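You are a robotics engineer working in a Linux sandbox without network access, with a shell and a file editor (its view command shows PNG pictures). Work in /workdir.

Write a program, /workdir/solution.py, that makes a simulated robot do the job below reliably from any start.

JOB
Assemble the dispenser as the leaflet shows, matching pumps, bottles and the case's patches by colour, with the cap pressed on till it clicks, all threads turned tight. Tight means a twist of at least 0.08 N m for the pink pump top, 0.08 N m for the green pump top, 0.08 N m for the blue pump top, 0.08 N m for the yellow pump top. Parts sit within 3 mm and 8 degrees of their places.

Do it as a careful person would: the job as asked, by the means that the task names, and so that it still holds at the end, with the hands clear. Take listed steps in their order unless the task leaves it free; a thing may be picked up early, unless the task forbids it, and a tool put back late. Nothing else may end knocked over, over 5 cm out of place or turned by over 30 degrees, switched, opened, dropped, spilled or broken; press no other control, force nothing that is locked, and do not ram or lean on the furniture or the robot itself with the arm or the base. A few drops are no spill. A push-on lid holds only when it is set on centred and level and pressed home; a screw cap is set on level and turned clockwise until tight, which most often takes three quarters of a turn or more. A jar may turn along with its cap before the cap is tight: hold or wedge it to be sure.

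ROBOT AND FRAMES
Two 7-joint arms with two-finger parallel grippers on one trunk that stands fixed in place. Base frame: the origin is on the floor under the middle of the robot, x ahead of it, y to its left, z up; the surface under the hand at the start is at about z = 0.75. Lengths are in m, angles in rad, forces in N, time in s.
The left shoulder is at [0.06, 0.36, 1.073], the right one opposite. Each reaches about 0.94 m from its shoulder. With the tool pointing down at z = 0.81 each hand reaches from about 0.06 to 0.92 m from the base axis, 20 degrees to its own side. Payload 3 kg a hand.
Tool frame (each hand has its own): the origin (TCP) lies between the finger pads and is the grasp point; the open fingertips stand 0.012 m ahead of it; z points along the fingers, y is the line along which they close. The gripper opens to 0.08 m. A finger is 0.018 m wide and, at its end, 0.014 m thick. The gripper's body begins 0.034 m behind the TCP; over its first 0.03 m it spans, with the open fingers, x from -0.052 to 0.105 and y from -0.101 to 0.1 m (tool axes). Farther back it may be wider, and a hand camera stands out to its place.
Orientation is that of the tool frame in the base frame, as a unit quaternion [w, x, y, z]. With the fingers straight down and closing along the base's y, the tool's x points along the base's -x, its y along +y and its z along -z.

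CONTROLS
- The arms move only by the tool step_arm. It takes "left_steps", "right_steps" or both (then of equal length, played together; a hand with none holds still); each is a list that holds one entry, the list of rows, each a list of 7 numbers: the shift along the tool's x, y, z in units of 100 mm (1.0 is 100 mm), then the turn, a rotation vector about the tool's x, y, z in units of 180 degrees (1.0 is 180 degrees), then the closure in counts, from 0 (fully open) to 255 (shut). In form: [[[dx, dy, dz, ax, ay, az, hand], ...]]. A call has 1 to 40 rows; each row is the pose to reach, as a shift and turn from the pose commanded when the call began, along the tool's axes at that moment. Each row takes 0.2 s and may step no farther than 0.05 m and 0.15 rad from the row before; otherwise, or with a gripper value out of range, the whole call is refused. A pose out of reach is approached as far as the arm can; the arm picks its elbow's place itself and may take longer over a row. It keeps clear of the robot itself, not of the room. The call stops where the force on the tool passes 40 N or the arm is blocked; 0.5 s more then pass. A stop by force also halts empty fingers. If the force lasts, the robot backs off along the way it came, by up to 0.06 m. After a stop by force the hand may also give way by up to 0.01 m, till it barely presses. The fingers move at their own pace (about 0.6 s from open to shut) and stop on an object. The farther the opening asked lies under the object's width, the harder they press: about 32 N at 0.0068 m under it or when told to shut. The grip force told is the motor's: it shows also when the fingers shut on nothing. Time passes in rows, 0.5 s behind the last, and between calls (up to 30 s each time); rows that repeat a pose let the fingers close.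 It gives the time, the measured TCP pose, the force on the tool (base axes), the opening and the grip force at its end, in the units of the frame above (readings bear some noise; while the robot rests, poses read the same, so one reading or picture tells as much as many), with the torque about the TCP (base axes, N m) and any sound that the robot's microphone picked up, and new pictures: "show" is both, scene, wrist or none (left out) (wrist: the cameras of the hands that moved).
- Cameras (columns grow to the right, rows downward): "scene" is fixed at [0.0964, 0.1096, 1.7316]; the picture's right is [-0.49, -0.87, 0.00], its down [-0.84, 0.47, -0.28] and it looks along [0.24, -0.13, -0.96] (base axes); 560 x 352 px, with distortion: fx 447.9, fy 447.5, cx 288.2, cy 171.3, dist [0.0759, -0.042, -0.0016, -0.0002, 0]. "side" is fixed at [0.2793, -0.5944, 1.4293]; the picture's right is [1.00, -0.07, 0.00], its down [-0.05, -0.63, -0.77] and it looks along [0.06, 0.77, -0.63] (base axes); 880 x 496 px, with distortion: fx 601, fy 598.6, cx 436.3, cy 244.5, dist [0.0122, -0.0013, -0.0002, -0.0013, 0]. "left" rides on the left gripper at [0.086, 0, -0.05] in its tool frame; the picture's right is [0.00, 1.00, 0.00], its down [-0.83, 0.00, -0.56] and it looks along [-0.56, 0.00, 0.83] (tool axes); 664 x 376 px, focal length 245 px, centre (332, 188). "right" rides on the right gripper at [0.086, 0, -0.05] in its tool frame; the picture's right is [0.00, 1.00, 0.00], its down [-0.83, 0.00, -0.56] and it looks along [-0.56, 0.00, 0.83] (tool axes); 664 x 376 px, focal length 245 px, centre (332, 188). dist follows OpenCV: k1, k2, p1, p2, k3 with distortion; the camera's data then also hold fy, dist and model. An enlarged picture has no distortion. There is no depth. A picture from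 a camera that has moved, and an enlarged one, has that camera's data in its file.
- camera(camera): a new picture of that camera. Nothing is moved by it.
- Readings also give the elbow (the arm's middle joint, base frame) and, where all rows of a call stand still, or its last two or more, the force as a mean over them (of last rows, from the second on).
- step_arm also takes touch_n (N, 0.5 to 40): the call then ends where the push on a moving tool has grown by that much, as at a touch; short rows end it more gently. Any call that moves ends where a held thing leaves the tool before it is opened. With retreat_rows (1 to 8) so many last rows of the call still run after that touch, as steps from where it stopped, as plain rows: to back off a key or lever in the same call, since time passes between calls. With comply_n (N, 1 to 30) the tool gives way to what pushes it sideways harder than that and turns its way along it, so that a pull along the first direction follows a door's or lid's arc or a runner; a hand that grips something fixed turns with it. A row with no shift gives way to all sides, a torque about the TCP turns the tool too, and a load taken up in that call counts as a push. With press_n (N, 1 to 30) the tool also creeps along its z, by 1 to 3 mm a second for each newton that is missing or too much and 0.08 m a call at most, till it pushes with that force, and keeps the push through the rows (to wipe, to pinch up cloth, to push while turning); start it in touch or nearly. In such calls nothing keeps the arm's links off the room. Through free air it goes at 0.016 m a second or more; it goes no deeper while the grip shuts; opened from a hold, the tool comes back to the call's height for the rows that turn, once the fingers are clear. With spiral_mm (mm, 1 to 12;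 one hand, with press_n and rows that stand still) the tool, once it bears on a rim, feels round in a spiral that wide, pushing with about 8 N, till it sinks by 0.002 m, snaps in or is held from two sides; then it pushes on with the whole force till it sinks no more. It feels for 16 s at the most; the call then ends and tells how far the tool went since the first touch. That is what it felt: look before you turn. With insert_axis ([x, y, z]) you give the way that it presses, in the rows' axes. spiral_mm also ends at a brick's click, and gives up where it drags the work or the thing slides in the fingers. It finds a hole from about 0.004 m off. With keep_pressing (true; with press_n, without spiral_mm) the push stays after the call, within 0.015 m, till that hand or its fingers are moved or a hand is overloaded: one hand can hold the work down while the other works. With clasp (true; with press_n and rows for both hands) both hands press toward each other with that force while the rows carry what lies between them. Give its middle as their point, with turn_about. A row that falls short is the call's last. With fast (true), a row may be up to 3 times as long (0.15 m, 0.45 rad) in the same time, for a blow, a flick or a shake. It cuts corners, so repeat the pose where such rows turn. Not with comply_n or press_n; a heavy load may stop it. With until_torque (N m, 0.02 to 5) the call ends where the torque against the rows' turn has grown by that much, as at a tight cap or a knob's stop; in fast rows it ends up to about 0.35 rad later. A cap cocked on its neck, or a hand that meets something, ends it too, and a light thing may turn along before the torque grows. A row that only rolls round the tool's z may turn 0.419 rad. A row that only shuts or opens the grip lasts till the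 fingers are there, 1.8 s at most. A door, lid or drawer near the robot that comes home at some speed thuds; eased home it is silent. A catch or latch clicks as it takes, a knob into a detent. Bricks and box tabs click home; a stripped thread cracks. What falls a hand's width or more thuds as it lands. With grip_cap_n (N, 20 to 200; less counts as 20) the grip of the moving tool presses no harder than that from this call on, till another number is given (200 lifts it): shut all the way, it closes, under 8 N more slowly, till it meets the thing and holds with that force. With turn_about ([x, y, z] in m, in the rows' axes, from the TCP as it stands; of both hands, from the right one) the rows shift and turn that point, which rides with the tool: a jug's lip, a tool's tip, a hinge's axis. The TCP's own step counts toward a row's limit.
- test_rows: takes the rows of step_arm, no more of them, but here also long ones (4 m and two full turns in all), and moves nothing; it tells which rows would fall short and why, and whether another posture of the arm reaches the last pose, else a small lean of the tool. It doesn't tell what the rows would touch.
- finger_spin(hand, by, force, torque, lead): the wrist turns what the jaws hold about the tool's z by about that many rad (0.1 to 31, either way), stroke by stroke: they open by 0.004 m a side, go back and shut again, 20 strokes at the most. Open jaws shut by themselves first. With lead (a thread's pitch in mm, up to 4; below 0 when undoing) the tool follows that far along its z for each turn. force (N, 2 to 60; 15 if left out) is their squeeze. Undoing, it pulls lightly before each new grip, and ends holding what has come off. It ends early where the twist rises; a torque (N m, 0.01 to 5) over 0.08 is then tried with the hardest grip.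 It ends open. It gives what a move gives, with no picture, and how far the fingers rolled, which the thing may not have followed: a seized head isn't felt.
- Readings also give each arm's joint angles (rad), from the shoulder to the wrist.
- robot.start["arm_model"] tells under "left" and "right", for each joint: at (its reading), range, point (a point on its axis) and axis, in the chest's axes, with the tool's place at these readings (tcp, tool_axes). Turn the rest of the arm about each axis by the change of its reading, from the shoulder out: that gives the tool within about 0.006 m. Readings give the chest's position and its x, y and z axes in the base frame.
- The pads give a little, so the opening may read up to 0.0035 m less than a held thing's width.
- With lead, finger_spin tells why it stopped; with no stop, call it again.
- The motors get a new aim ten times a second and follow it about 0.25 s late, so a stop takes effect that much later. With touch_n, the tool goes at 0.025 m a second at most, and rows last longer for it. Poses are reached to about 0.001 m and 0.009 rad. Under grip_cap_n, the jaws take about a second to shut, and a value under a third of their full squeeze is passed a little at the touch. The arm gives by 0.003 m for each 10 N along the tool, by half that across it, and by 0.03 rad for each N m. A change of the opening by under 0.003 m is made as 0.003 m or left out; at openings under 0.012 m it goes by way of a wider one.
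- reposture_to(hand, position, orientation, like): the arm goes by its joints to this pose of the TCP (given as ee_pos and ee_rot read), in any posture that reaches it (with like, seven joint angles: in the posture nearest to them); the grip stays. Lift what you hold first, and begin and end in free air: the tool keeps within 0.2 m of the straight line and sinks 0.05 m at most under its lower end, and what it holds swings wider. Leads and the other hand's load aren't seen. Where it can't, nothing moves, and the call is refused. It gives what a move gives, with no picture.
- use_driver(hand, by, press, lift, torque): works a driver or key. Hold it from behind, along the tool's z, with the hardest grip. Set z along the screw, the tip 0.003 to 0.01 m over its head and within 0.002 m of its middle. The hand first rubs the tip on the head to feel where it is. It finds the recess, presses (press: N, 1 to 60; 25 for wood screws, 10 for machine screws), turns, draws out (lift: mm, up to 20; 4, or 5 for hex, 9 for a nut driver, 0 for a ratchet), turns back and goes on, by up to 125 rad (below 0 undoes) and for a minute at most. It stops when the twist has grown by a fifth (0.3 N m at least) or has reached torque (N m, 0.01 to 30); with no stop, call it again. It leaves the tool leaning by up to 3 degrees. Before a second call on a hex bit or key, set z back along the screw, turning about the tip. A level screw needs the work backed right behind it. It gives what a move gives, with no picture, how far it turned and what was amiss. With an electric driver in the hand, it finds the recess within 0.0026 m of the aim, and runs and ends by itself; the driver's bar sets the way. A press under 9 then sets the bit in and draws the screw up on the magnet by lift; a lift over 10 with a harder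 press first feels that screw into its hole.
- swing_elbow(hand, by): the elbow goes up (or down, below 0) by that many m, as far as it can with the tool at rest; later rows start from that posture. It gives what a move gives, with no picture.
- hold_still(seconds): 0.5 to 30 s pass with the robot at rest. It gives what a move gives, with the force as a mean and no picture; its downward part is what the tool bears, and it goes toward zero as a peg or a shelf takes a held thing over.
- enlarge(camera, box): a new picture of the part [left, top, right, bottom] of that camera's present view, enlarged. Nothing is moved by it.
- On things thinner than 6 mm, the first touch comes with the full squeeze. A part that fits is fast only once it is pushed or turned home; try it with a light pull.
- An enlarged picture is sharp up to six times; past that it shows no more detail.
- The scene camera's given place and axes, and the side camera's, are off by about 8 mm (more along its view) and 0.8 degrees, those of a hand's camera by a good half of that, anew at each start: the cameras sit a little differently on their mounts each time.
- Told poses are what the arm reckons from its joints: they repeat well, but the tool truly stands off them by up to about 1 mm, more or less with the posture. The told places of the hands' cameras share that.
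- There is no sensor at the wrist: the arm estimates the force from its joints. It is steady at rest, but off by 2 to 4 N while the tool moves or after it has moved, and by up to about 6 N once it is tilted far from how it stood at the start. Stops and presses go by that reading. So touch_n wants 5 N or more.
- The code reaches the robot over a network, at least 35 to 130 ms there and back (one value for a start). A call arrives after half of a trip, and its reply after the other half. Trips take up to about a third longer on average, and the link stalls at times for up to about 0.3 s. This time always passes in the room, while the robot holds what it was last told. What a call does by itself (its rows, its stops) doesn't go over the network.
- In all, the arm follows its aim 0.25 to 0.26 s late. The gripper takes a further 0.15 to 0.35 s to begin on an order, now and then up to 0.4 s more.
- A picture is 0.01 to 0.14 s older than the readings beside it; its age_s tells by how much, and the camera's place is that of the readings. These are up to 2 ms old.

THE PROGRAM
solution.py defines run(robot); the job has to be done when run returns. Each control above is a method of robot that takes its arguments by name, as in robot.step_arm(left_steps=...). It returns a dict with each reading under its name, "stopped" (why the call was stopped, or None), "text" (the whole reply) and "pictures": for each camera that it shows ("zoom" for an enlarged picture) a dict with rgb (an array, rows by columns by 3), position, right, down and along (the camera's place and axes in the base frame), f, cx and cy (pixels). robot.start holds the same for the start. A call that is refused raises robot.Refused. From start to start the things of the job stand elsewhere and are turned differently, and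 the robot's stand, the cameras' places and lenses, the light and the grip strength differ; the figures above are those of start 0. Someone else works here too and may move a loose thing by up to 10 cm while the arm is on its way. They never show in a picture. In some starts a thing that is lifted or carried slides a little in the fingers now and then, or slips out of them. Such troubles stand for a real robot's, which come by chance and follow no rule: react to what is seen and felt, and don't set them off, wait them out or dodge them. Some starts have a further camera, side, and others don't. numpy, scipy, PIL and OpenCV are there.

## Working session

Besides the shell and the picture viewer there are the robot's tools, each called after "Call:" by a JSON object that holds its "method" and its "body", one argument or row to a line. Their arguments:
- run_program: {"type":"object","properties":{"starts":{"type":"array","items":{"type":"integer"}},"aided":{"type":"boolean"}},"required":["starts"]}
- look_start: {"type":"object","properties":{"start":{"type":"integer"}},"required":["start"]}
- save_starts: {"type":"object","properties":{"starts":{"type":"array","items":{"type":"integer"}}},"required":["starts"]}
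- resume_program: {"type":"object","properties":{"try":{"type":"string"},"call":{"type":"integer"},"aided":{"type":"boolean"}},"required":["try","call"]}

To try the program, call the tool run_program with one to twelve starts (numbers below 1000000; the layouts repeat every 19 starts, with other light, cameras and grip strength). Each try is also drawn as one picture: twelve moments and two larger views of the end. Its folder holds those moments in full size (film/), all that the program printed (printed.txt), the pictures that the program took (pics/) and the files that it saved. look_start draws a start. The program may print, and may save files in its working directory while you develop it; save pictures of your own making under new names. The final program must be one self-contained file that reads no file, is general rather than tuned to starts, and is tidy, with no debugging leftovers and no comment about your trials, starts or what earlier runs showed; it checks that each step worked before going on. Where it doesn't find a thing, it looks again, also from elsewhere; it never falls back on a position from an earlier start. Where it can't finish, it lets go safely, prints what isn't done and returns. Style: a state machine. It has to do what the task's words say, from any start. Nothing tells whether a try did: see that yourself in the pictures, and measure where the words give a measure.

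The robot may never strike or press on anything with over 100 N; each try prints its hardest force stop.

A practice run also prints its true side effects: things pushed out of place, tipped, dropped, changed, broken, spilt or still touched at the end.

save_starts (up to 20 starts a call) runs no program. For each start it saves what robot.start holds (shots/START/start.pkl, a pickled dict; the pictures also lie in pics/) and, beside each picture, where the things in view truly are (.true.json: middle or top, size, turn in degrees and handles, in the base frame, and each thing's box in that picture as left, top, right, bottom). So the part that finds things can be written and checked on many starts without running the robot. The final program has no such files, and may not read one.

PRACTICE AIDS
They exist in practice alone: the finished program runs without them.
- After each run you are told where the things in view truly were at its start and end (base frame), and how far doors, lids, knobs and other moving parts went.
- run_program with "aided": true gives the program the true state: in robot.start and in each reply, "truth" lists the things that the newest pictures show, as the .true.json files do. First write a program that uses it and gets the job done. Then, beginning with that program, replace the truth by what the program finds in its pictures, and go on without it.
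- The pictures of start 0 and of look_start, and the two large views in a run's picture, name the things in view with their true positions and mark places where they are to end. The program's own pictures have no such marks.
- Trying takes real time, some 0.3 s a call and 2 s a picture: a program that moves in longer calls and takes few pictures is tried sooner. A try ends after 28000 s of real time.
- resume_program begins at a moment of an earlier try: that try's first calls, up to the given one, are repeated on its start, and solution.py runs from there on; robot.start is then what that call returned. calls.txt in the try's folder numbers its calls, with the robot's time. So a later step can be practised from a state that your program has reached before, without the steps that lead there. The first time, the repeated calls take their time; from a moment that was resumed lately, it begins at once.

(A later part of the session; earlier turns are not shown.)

Call:
{"method": "run_program", "body": {
  "starts": [266,268,270,273,276,280,284,310],
  "aided": true
}}

```text
start 266: the program ran to its end; ended at 690 s after 370 calls; force stops 0; side effects: dp cap is still touched; picture: runs/033_start266/film.png
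truly, at the start (base frame, m): dispenser case middle [0.423, 0.054, 0.78], turned -96.0 degrees; pink travel bottle middle [0.406, 0.194, 0.806], turned -101.0 degrees; green travel bottle middle [0.426, 0.3, 0.806], turned -101.0 degrees; blue travel bottle middle [0.427, 0.125, 0.806], turned 100.0 degrees; yellow travel bottle middle [0.416, 0.247, 0.806], turned -101.0 degrees; pink pump top middle [0.379, -0.102, 0.819], turned -93.0 degrees; green pump top middle [0.374, -0.21, 0.819], turned -93.0 degrees; blue pump top middle [0.381, -0.048, 0.819], turned -93.0 degrees; yellow pump top middle [0.376, -0.156, 0.819], turned -93.0 degrees; dispenser cap middle [0.32, 0.217, 0.796], turned -120.0 degrees; hand soap pump middle [0.776, -0.136, 0.937], slid to -0.0 (shut 0.0, open 0.013); hand soap bottle collar middle [0.784, -0.143, 0.836], turned -132.0 degrees; bottle board middle [0.371, 0.228, 0.763], turned -101.0 degrees; dispenser leaflet middle [0.596, 0.068, 0.883], turned -88.0 degrees; round cap middle [0.783, -0.05, 0.829], turned -82.0 degrees; pointed cap middle [0.777, -0.015, 0.841], turned -90.0 degrees
truly, at the end (base frame, m): dispenser case middle [0.423, 0.052, 0.78], turned -86.0 degrees; pink travel bottle middle [0.409, 0.063, 0.797], turned -86.0 degrees; green travel bottle middle [0.411, 0.038, 0.797], turned -86.0 degrees; blue travel bottle middle [0.437, 0.04, 0.797], turned 4.0 degrees; yellow travel bottle middle [0.435, 0.066, 0.797], turned -86.0 degrees; pink pump top middle [0.409, 0.063, 0.813], turned -85.0 degrees; green pump top middle [0.411, 0.038, 0.813], turned -87.0 degrees; blue pump top middle [0.437, 0.04, 0.813], turned -86.0 degrees; yellow pump top middle [0.435, 0.066, 0.813], turned -89.0 degrees;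 dispenser cap middle [0.2, 0.176, 0.75], turned 0.0 degrees; bottle board middle [0.371, 0.228, 0.763], turned -101.0 degrees
truly, parts that move: hand soap pump slides from 0 (shut) to 13 (open) mm: -0 at the start, -0 to -0 on the way, -0 at the end; sprayer button slides from 0 (shut) to 4 (open) mm: -0 at the start, -0 to -0 on the way, -0 at the end; right desk drawer slides from 0 (shut) to 350 (open) mm: 0 at the start, 0 to 0 on the way, 0 at the end
[302] DROP cap row 7 of 10
[304] Setback (move the cap to the case): the left arm was stopped: the held thing left the tool
[321] Setback (move the cap to the case): the cap is not to be seen
[338] Setback (move the cap to the case): the cap is not to be seen
[352] Setback (move the cap to the case): the cap is not to be seen
[369] SKIP move the cap to the case
[370] Not done: the cap is not pressed on.
[370] END calls 370 t=690 r=1923

start 268: the program ran to its end; ended at 782 s after 432 calls; force stops 0; side effects: none; picture: runs/033_start268/film.png
truly, at the start (base frame, m): dispenser case middle [0.436, 0.008, 0.78], turned -63.0 degrees; pink travel bottle middle [0.41, 0.154, 0.806], turned -98.0 degrees; green travel bottle middle [0.511, 0.255, 0.762], turned 176.0 degrees; blue travel bottle middle [0.372, 0.085, 0.806], turned -153.0 degrees; yellow travel bottle middle [0.417, 0.207, 0.806], turned -98.0 degrees; pink pump top middle [0.406, -0.152, 0.819], turned -84.0 degrees; green pump top middle [0.417, -0.26, 0.819], turned -84.0 degrees; blue pump top middle [0.401, -0.099, 0.819], turned -84.0 degrees; yellow pump top middle [0.412, -0.206, 0.819], turned -84.0 degrees; dispenser cap middle [0.313, 0.164, 0.796], turned 8.0 degrees; dispenser leaflet middle [0.6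, 0.022, 0.883], turned -89.0 degrees; bottle board middle [0.374, 0.186, 0.763], turned -98.0 degrees; crumpled tissue middle [0.672, 0.319, 0.757], its own corners [[0.605, 0.332, 0.76], [0.658, 0.255, 0.758], [0.738, 0.299, 0.756], [0.703, 0.386, 0.755]], 74% lying open; hand soap pump middle [0.776, -0.186, 0.937], slid to -0.0 (shut 0.0, open 0.013); pump rack middle [0.409, -0.179, 0.794], turned -84.0 degrees; hand soap bottle collar middle [0.784, -0.193, 0.836], turned -132.0 degrees
truly, at the end (base frame, m): dispenser case middle [0.436, 0.01, 0.78], turned -61.0 degrees; pink travel bottle middle [0.418, 0.015, 0.797], turned -151.0 degrees; green travel bottle middle [0.431, -0.007, 0.797], turned 29.0 degrees; blue travel bottle middle [0.454, 0.005, 0.797], turned 29.0 degrees; yellow travel bottle middle [0.441, 0.028, 0.797], turned -61.0 degrees; pink pump top middle [0.418, 0.015, 0.813], turned -63.0 degrees; green pump top middle [0.431, -0.008, 0.813], turned -60.0 degrees; blue pump top middle [0.453, 0.005, 0.813], turned -61.0 degrees; yellow pump top middle [0.441, 0.028, 0.813], turned -64.0 degrees; dispenser cap middle [0.436, 0.01, 0.835], turned -61.0 degrees; dispenser leaflet middle [0.6, 0.022, 0.883], turned -89.0 degrees; pump rack middle [0.409, -0.179, 0.794], turned -84.0 degrees; bottle board middle [0.373, 0.186, 0.763], turned -98.0 degrees; right desk drawer middle [0.44, -0.003, 0.649], slid to 0.0 (shut 0.0, open 0.35); pointed cap middle [0.776, -0.065, 0.841], turned -90.0 degrees; hand soap pump middle [0.776, -0.186, 0.937], slid to -0.0 (shut 0.0, open 0.013)
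truly, parts that move: hand soap pump slides from 0 (shut) to 13 (open) mm: -0 at the start, -0 to -0 on the way, -0 at the end; right desk drawer slides from 0 (shut) to 350 (open) mm: 0 at the start, 0 to 0 on the way, 0 at the end; left desk drawer slides from 0 (shut) to 350 (open) mm: 0 at the start, 0 to 0 on the way, 0 at the end; laptop lid turns from 0 (shut) to 135 (open) degrees: -0 at the start, -0 to -0 on the way, -0 at the end
[333] DROP cap row 7 of 10
[335] Setback (move the cap to the case): the left arm was stopped: the held thing left the tool
[428]       HEARD snap call 428
[432] The dispenser is assembled.
[432] END calls 432 t=782 r=2128

start 270: the program ran to its end; ended at 709 s after 388 calls; force stops 0; side effects: none; picture: runs/033_start270/film.png
truly, at the start (base frame, m): dispenser case middle [0.415, -0.06, 0.78], turned -78.0 degrees; pink travel bottle middle [0.393, 0.115, 0.806], turned 49.0 degrees; green travel bottle middle [0.436, 0.221, 0.762], turned -150.0 degrees; blue travel bottle middle [0.376, 0.047, 0.806], turned -77.0 degrees; yellow travel bottle middle [0.352, 0.152, 0.806], turned -77.0 degrees; pink pump top middle [0.372, -0.21, 0.819], turned -82.0 degrees; green pump top middle [0.386, -0.317, 0.819], turned -82.0 degrees; blue pump top middle [0.365, -0.157, 0.819], turned -82.0 degrees; yellow pump top middle [0.379, -0.264, 0.819], turned -82.0 degrees; dispenser cap middle [0.259, 0.064, 0.796], turned 156.0 degrees; dispenser leaflet middle [0.565, -0.06, 0.883], turned -90.0 degrees; bottle board middle [0.319, 0.117, 0.763], turned -77.0 degrees; hand soap pump middle [0.726, -0.236, 0.937], slid to -0.0 (shut 0.0, open 0.013); pump rack middle [0.376, -0.237, 0.794], turned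 -82.0 degrees; hand soap bottle collar middle [0.734, -0.243, 0.836], turned -132.0 degrees; crumpled tissue middle [0.622, 0.269, 0.757], its own corners [[0.555, 0.282, 0.76], [0.608, 0.205, 0.758], [0.688, 0.249, 0.756], [0.653, 0.336, 0.755]], 74% lying open
truly, at the end (base frame, m): dispenser case middle [0.417, -0.062, 0.78], turned -79.0 degrees; pink travel bottle middle [0.402, -0.051, 0.797], turned 11.0 degrees; green travel bottle middle [0.407, -0.077, 0.797], turned -169.0 degrees; blue travel bottle middle [0.432, -0.072, 0.797], turned -79.0 degrees; yellow travel bottle middle [0.427, -0.046, 0.797], turned -79.0 degrees; pink pump top middle [0.402, -0.051, 0.813], turned -81.0 degrees; green pump top middle [0.406, -0.077, 0.813], turned -81.0 degrees; blue pump top middle [0.432, -0.072, 0.813], turned -81.0 degrees; yellow pump top middle [0.427, -0.046, 0.813], turned -81.0 degrees; dispenser cap middle [0.417, -0.062, 0.835], turned -169.0 degrees; dispenser leaflet middle [0.565, -0.06, 0.883], turned -90.0 degrees; pump rack middle [0.376, -0.237, 0.794], turned -82.0 degrees; bottle board middle [0.319, 0.117, 0.763], turned -77.0 degrees; hand soap pump middle [0.726, -0.236, 0.937], slid to -0.0 (shut 0.0, open 0.013); right desk drawer middle [0.39, -0.053, 0.649], slid to 0.0 (shut 0.0, open 0.35); round cap middle [0.733, -0.149, 0.829], turned -82.0 degrees
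truly, parts that move: hand soap pump slides from 0 (shut) to 13 (open) mm: -0 at the start, -0 to -0 on the way, -0 at the end; sprayer button slides from 0 (shut) to 4 (open) mm: -0 at the start, -0 to -0 on the way, -0 at the end; right desk drawer slides from 0 (shut) to 350 (open) mm: 0 at the start, 0 to 0 on the way, 0 at the end; left desk drawer slides from 0 (shut) to 350 (open) mm: 0 at the start, 0 to 0 on the way, 0 at the end
[332] DROP cap row 3 of 11
[333]       HEARD thud call 333
[334] Setback (move the cap to the case): the left arm was stopped: the held thing left the tool
[384]       HEARD snap call 384
[388] The dispenser is assembled.
[388] END calls 388 t=709 r=2114

start 273: the program ran to its end; ended at 755 s after 412 calls; force stops 0; side effects: none; picture: runs/033_start273/film.png
truly, at the start (base frame, m): dispenser case middle [0.398, -0.018, 0.78], turned -97.0 degrees; pink travel bottle middle [0.385, 0.138, 0.806], turned -83.0 degrees; green travel bottle middle [0.373, 0.246, 0.806], turned -83.0 degrees; blue travel bottle middle [0.392, 0.085, 0.806], turned -83.0 degrees; yellow travel bottle middle [0.415, 0.206, 0.806], turned -28.0 degrees; pink pump top middle [0.358, -0.161, 0.819], turned -99.0 degrees; green pump top middle [0.342, -0.268, 0.819], turned -99.0 degrees; blue pump top middle [0.367, -0.108, 0.819], turned -99.0 degrees; yellow pump top middle [0.35, -0.214, 0.819], turned -99.0 degrees; dispenser cap middle [0.248, 0.133, 0.793], turned -31.0 degrees; hand soap pump middle [0.726, -0.186, 0.937], slid to -0.0 (shut 0.0, open 0.013); hand soap bottle collar middle [0.734, -0.193, 0.836], turned -132.0 degrees; hand soap bottle middle [0.734, -0.193, 0.828], turned -132.0 degrees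; round cap middle [0.733, -0.1, 0.829], turned -82.0 degrees; dispenser leaflet middle [0.555, 0.017, 0.883], turned -91.0 degrees; pointed cap middle [0.726, -0.065, 0.841], turned -90.0 degrees
truly, at the end (base frame, m): dispenser case middle [0.396, -0.031, 0.78], turned -88.0 degrees; pink travel bottle middle [0.382, -0.018, 0.797], turned -88.0 degrees; green travel bottle middle [0.384, -0.045, 0.797], turned 3.0 degrees; blue travel bottle middle [0.409, -0.043, 0.797], turned -88.0 degrees; yellow travel bottle middle [0.408, -0.017, 0.797], turned -88.0 degrees; pink pump top middle [0.381, -0.018, 0.813], turned -90.0 degrees; green pump top middle [0.383, -0.045, 0.813], turned -86.0 degrees; blue pump top middle [0.409, -0.043, 0.813], turned -90.0 degrees; yellow pump top middle [0.408, -0.017, 0.813], turned -89.0 degrees; dispenser cap middle [0.396, -0.031, 0.835], turned -88.0 degrees; dispenser leaflet middle [0.555, 0.017, 0.883], turned -91.0 degrees; pump rack middle [0.354, -0.188, 0.794], turned -99.0 degrees; bottle board middle [0.342, 0.16, 0.763], turned -84.0 degrees; right desk drawer middle [0.39, -0.003, 0.649], slid to 0.0 (shut 0.0, open 0.35); hand soap pump middle [0.726, -0.186, 0.937], slid to -0.0 (shut 0.0, open 0.013); pointed cap middle [0.726, -0.065, 0.841], turned -90.0 degrees
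truly, parts that move: hand soap pump slides from 0 (shut) to 13 (open) mm: -0 at the start, -0 to -0 on the way, -0 at the end; sprayer button slides from 0 (shut) to 4 (open) mm: -0 at the start, -0 to -0 on the way, -0 at the end; right desk drawer slides from 0 (shut) to 350 (open) mm: 0 at the start, 0 to 0 on the way, 0 at the end; left desk drawer slides from 0 (shut) to 350 (open) mm: 0 at the start, 0 to 0 on the way, 0 at the end
[271] Setback (move the green bottle to the case): the case is not where it was
[313] DROP cap row 4 of 11
[314]       HEARD thud call 314
[315] Setback (move the cap to the case): the left arm was stopped: the held thing left the tool
[342] The cap has slid in the fingers, and is taken anew.
[408]       HEARD snap call 408
[412] The dispenser is assembled.
[412] END calls 412 t=755 r=2163

start 276: the program ran to its end; ended at 870 s after 497 calls; force stops 0; side effects: none; picture: runs/033_start276/film.png
truly, at the start (base frame, m): dispenser case middle [0.402, -0.04, 0.78], turned -110.0 degrees; pink travel bottle middle [0.381, 0.124, 0.806], turned -82.0 degrees; green travel bottle middle [0.457, 0.271, 0.762], turned 126.0 degrees; blue travel bottle middle [0.389, 0.071, 0.806], turned -82.0 degrees; yellow travel bottle middle [0.373, 0.178, 0.806], turned -82.0 degrees; pink pump top middle [0.376, -0.211, 0.819], turned -87.0 degrees; green pump top middle [0.38, -0.319, 0.819], turned -87.0 degrees; blue pump top middle [0.373, -0.157, 0.819], turned -87.0 degrees; yellow pump top middle [0.378, -0.265, 0.819], turned -87.0 degrees; dispenser cap middle [0.273, 0.073, 0.796], turned 98.0 degrees; hand soap pump middle [0.726, -0.236, 0.937], slid to -0.0 (shut 0.0, open 0.013); crumpled tissue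 middle [0.622, 0.269, 0.757], its own corners [[0.555, 0.282, 0.76], [0.608, 0.205, 0.758], [0.688, 0.249, 0.756], [0.653, 0.336, 0.755]], 74% lying open; hand soap bottle collar middle [0.734, -0.243, 0.836], turned -132.0 degrees; pump rack middle [0.377, -0.238, 0.794], turned -87.0 degrees; hand soap bottle middle [0.734, -0.243, 0.828], turned -132.0 degrees; USB plug middle [0.766, 0.196, 0.758], turned 82.0 degrees
truly, at the end (base frame, m): dispenser case middle [0.404, -0.04, 0.78], turned -108.0 degrees; pink travel bottle middle [0.395, -0.024, 0.797], turned -18.0 degrees; green travel bottle middle [0.388, -0.048, 0.797], turned 72.0 degrees; blue travel bottle middle [0.412, -0.056, 0.797], turned -18.0 degrees; yellow travel bottle middle [0.42, -0.031, 0.797], turned -18.0 degrees; pink pump top middle [0.395, -0.023, 0.813], turned -109.0 degrees; green pump top middle [0.387, -0.048, 0.813], turned -110.0 degrees; blue pump top middle [0.412, -0.056, 0.813], turned -108.0 degrees; yellow pump top middle [0.419, -0.031, 0.813], turned -110.0 degrees; dispenser cap middle [0.462, 0.666, 0.779], turned 1.0 degrees
truly, parts that move: hand soap pump slides from 0 (shut) to 13 (open) mm: -0 at the start, -0 to -0 on the way, -0 at the end; sprayer button slides from 0 (shut) to 4 (open) mm: -0 at the start, -0 to -0 on the way, -0 at the end; right desk drawer slides from 0 (shut) to 350 (open) mm: 0 at the start, 0 to 0 on the way, 0 at the end; left desk drawer slides from 0 (shut) to 350 (open) mm: 0 at the start, 0 to 0 on the way, 0 at the end
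[237]       HEARD thud call 237
[237] Setback (move the green bottle): the left arm was stopped: stopped in row 29 (left hand): the held thing left the tool; the commanded pose is now the 
[370] DROP cap row 6 of 10
[371]       HEARD thud call 371
[372] Setback (move the cap to the case): the left arm was stopped: the held thing left the tool
[449]       HEARD thud call 449
[449] Setback (move the cap to the case): the left arm was stopped: stopped in row 6 (left hand): the held thing left the tool; the commanded pose is now th
[465] Setback (move the cap to the case): the cap is not to be seen
[476] Setback (move the cap to the case): the cap is not to be seen
[496] SKIP move the cap to the case
[497] Not done: the cap is not pressed on.
[497] END calls 497 t=870 r=2249

start 280: the program ran to its end; ended at 701 s after 381 calls; force stops 0; side effects: none; picture: runs/033_start280/film.png
truly, at the start (base frame, m): dispenser case middle [0.377, -0.037, 0.78], turned -61.0 degrees; pink travel bottle middle [0.385, 0.113, 0.806], turned -99.0 degrees; green travel bottle middle [0.403, 0.22, 0.806], turned -99.0 degrees; blue travel bottle middle [0.413, 0.063, 0.806], turned 112.0 degrees; yellow travel bottle middle [0.394, 0.167, 0.806], turned -99.0 degrees; pink pump top middle [0.329, -0.226, 0.819], turned -94.0 degrees; green pump top middle [0.322, -0.334, 0.819], turned -94.0 degrees; blue pump top middle [0.332, -0.173, 0.819], turned -94.0 degrees; yellow pump top middle [0.325, -0.28, 0.819], turned -94.0 degrees; dispenser cap middle [0.25, 0.115, 0.794], turned 111.0 degrees; hand soap pump middle [0.726, -0.236, 0.937], slid to -0.0 (shut 0.0, open 0.013); hand soap bottle collar middle [0.734, -0.243, 0.836], turned -132.0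 degrees; dispenser leaflet middle [0.56, -0.082, 0.883], turned -90.0 degrees; bottle board middle [0.35, 0.147, 0.763], turned -99.0 degrees; hand soap bottle middle [0.734, -0.243, 0.828], turned -132.0 degrees; crumpled tissue middle [0.622, 0.269, 0.757], its own corners [[0.555, 0.282, 0.76], [0.608, 0.205, 0.758], [0.688, 0.249, 0.756], [0.653, 0.336, 0.755]], 74% lying open
truly, at the end (base frame, m): dispenser case middle [0.374, -0.036, 0.78], turned -63.0 degrees; pink travel bottle middle [0.356, -0.03, 0.797], turned -153.0 degrees; green travel bottle middle [0.368, -0.053, 0.797], turned -153.0 degrees; blue travel bottle middle [0.392, -0.042, 0.797], turned 27.0 degrees; yellow travel bottle middle [0.38, -0.018, 0.797], turned -63.0 degrees; pink pump top middle [0.356, -0.031, 0.813], turned -60.0 degrees; green pump top middle [0.368, -0.053, 0.813], turned -64.0 degrees; blue pump top middle [0.391, -0.042, 0.813], turned -62.0 degrees; yellow pump top middle [0.379, -0.019, 0.813], turned -61.0 degrees; dispenser cap middle [0.374, -0.036, 0.835], turned 118.0 degrees; bottle board middle [0.348, 0.148, 0.763], turned -102.0 degrees
truly, parts that move: hand soap pump slides from 0 (shut) to 13 (open) mm: -0 at the start, -0 to -0 on the way, -0 at the end; sprayer button slides from 0 (shut) to 4 (open) mm: -0 at the start, -0 to -0 on the way, -0 at the end; right desk drawer slides from 0 (shut) to 350 (open) mm: 0 at the start, 0 to 0 on the way, 0 at the end
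[285] DROP cap row 9 of 11
[287] Setback (move the cap to the case): the left arm was stopped: the held thing left the tool
[316]       HEARD snap call 316
[333] Setback (move the cap to the case): the case is not where it was
[343] Setback (move the cap to the case): the case is not to be seen
[363] Setback (move the cap to the case): there is no way to get at the cap
[380] SKIP move the cap to the case
[381] Not done: the cap is not pressed on.
[381] END calls 381 t=701 r=2086

start 284: the program ran to its end; ended at 733 s after 379 calls; force stops 0; side effects: none; picture: runs/033_start284/film.png
truly, at the start (base frame, m): dispenser case middle [0.528, 0.118, 0.78], turned -93.0 degrees; pink travel bottle middle [0.523, 0.264, 0.806], turned -91.0 degrees; green travel bottle middle [0.526, 0.372, 0.806], turned -91.0 degrees; blue travel bottle middle [0.479, 0.125, 0.762], turned -15.0 degrees; yellow travel bottle middle [0.525, 0.318, 0.806], turned -91.0 degrees; pink pump top middle [0.507, -0.068, 0.819], turned -101.0 degrees; green pump top middle [0.487, -0.174, 0.819], turned -101.0 degrees; blue pump top middle [0.517, -0.015, 0.819], turned -101.0 degrees; yellow pump top middle [0.497, -0.121, 0.819], turned -101.0 degrees; dispenser cap middle [0.422, 0.219, 0.796], turned -124.0 degrees; bottle board middle [0.484, 0.292, 0.763], turned -91.0 degrees; hand soap pump middle [0.876, -0.086, 0.937], slid to -0.0 (shut 0.0, open 0.013); pump rack middle [0.502, -0.095, 0.794], turned -101.0 degrees; dispenser leaflet middle [0.701, 0.098, 0.883], turned -93.0 degrees; crumpled tissue middle [0.772, 0.419, 0.757], its own corners [[0.705, 0.432, 0.76], [0.758, 0.355, 0.758], [0.838, 0.399, 0.756], [0.803, 0.486, 0.755]], 74% lying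 open; hand soap bottle collar middle [0.884, -0.093, 0.836], turned -132.0 degrees
truly, at the end (base frame, m): dispenser case middle [0.527, 0.119, 0.78], turned -94.0 degrees; pink travel bottle middle [0.515, 0.133, 0.797], turned -94.0 degrees; green travel bottle middle [0.513, 0.107, 0.797], turned -94.0 degrees; blue travel bottle middle [0.539, 0.105, 0.797], turned 86.0 degrees; yellow travel bottle middle [0.541, 0.131, 0.797], turned -94.0 degrees; pink pump top middle [0.515, 0.133, 0.813], turned -96.0 degrees; green pump top middle [0.513, 0.107, 0.813], turned -96.0 degrees; blue pump top middle [0.539, 0.105, 0.813], turned -97.0 degrees; yellow pump top middle [0.541, 0.131, 0.813], turned -95.0 degrees; dispenser cap middle [0.527, 0.119, 0.835], turned -94.0 degrees; dispenser leaflet middle [0.701, 0.098, 0.883], turned -93.0 degrees; bottle board middle [0.484, 0.292, 0.763], turned -92.0 degrees; pump rack middle [0.502, -0.095, 0.794], turned -101.0 degrees; right desk drawer middle [0.54, 0.097, 0.649], slid to 0.0 (shut 0.0, open 0.35); hand soap pump middle [0.876, -0.086, 0.937], slid to -0.0 (shut 0.0, open 0.013); round cap middle [0.884, 0.0, 0.829], turned -82.0 degrees
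truly, parts that move: hand soap pump slides from 0 (shut) to 13 (open) mm: -0 at the start, -0 to -0 on the way, -0 at the end; right desk drawer slides from 0 (shut) to 350 (open) mm: 0 at the start, 0 to 0 on the way, 0 at the end; left desk drawer slides from 0 (shut) to 350 (open) mm: 0 at the start, 0 to 0 on the way, 0 at the end; laptop lid turns from 0 (shut) to 135 (open) degrees: -0 at the start, -0 to -0 on the way, -0 at the end
[321] DROP cap row 3 of 10
[322]       HEARD thud call 322
[323] Setback (move the cap to the case): the left arm was stopped: the held thing left the tool
[375]       HEARD snap call 375
[379] The dispenser is assembled.
[379] END calls 379 t=732 r=1998

start 310: the program ran to its end; ended at 714 s after 358 calls; force stops 0; side effects: dp cap on the floor; picture: runs/033_start310/film.png
truly, at the start (base frame, m): dispenser case middle [0.73, 0.0, 0.78], turned -116.0 degrees; pink travel bottle middle [0.723, 0.153, 0.806], turned -85.0 degrees; green travel bottle middle [0.668, 0.356, 0.762], turned 149.0 degrees; blue travel bottle middle [0.728, 0.099, 0.806], turned -85.0 degrees; yellow travel bottle middle [0.719, 0.206, 0.806], turned -85.0 degrees; pink pump top middle [0.716, -0.162, 0.819], turned -96.0 degrees; green pump top middle [0.705, -0.27, 0.819], turned -96.0 degrees; blue pump top middle [0.721, -0.109, 0.819], turned -96.0 degrees; yellow pump top middle [0.71, -0.216, 0.819], turned -96.0 degrees; dispenser cap middle [0.66, 0.138, 0.796], turned 114.0 degrees; bottle board middle [0.681, 0.176, 0.763], turned -85.0 degrees; pump rack middle [0.713, -0.189, 0.794], turned -96.0 degrees
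truly, at the end (base frame, m): dispenser case middle [0.727, 0.005, 0.78], turned -123.0 degrees; pink travel bottle middle [0.724, 0.023, 0.797], turned -33.0 degrees; green travel bottle middle [0.71, 0.001, 0.797], turned -33.0 degrees; blue travel bottle middle [0.731, -0.013, 0.797], turned 57.0 degrees; yellow travel bottle middle [0.745, 0.009, 0.797], turned 147.0 degrees; pink pump top middle [0.723, 0.023, 0.813], turned -122.0 degrees; green pump top middle [0.709, 0.001, 0.813], turned -129.0 degrees; blue pump top middle [0.731, -0.013, 0.813], turned -122.0 degrees; yellow pump top middle [0.745, 0.009, 0.813], turned -124.0 degrees; dispenser cap middle [-0.261, 0.511, 0.029], turned -30.0 degrees; bottle board middle [0.68, 0.176, 0.763], turned -86.0 degrees
truly, parts that move: right desk drawer slides from 0 (shut) to 350 (open) mm: 0 at the start, 0 to 0 on the way, 0 at the end; hand soap pump slides from 0 (shut) to 13 (open) mm: -0 at the start, -0 to -0 on the way, -0 at the end; left desk drawer slides from 0 (shut) to 350 (open) mm: 0 at the start, 0 to 0 on the way, 0 at the end
[284] DROP cap row 7 of 13
[286]       HEARD thud, thud call 286
[286] Setback (move the cap to the case): the left arm was stopped: the held thing left the tool
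[303] Setback (move the cap to the case): the cap is not to be seen
[323] Setback (move the cap to the case): the cap is not to be seen
[340] Setback (move the cap to the case): the cap is not to be seen
[357] SKIP move the cap to the case
[358] Not done: the cap is not pressed on.
[358] END calls 358 t=714 r=1938
```

```bash
cd /workdir; ls dev; wc dev/s*.py
```

```text
bare.py
build.sh
captest.py
collect.py
e1.py
e10.py
e2.py
e3.py
e4.py
e5.py
e6.py
e7.py
e8.py
e9.py
ed.py
final_v1.py
final_v2.py
final_v3.py
fitlib.py
geo.py
ld.py
mk.sh
moves.py
p0.py
plan.py
pv.py
replay.py
s1.py
s2.py
s3.py
s4.py
s5.py
state.py
stats.py
tail.py
tr.py
truth.py
v3
vz.py
x1.py
xlib.py
   363   1865  14596 dev/s1.py
   391   2436  20715 dev/s2.py
   373   2419  20505 dev/s3.py
   388   2330  18206 dev/s4.py
   657   3450  32445 dev/s5.py
    63    284   4221 dev/state.py
    23    128   1612 dev/stats.py
  2258  12912 112300 total
```

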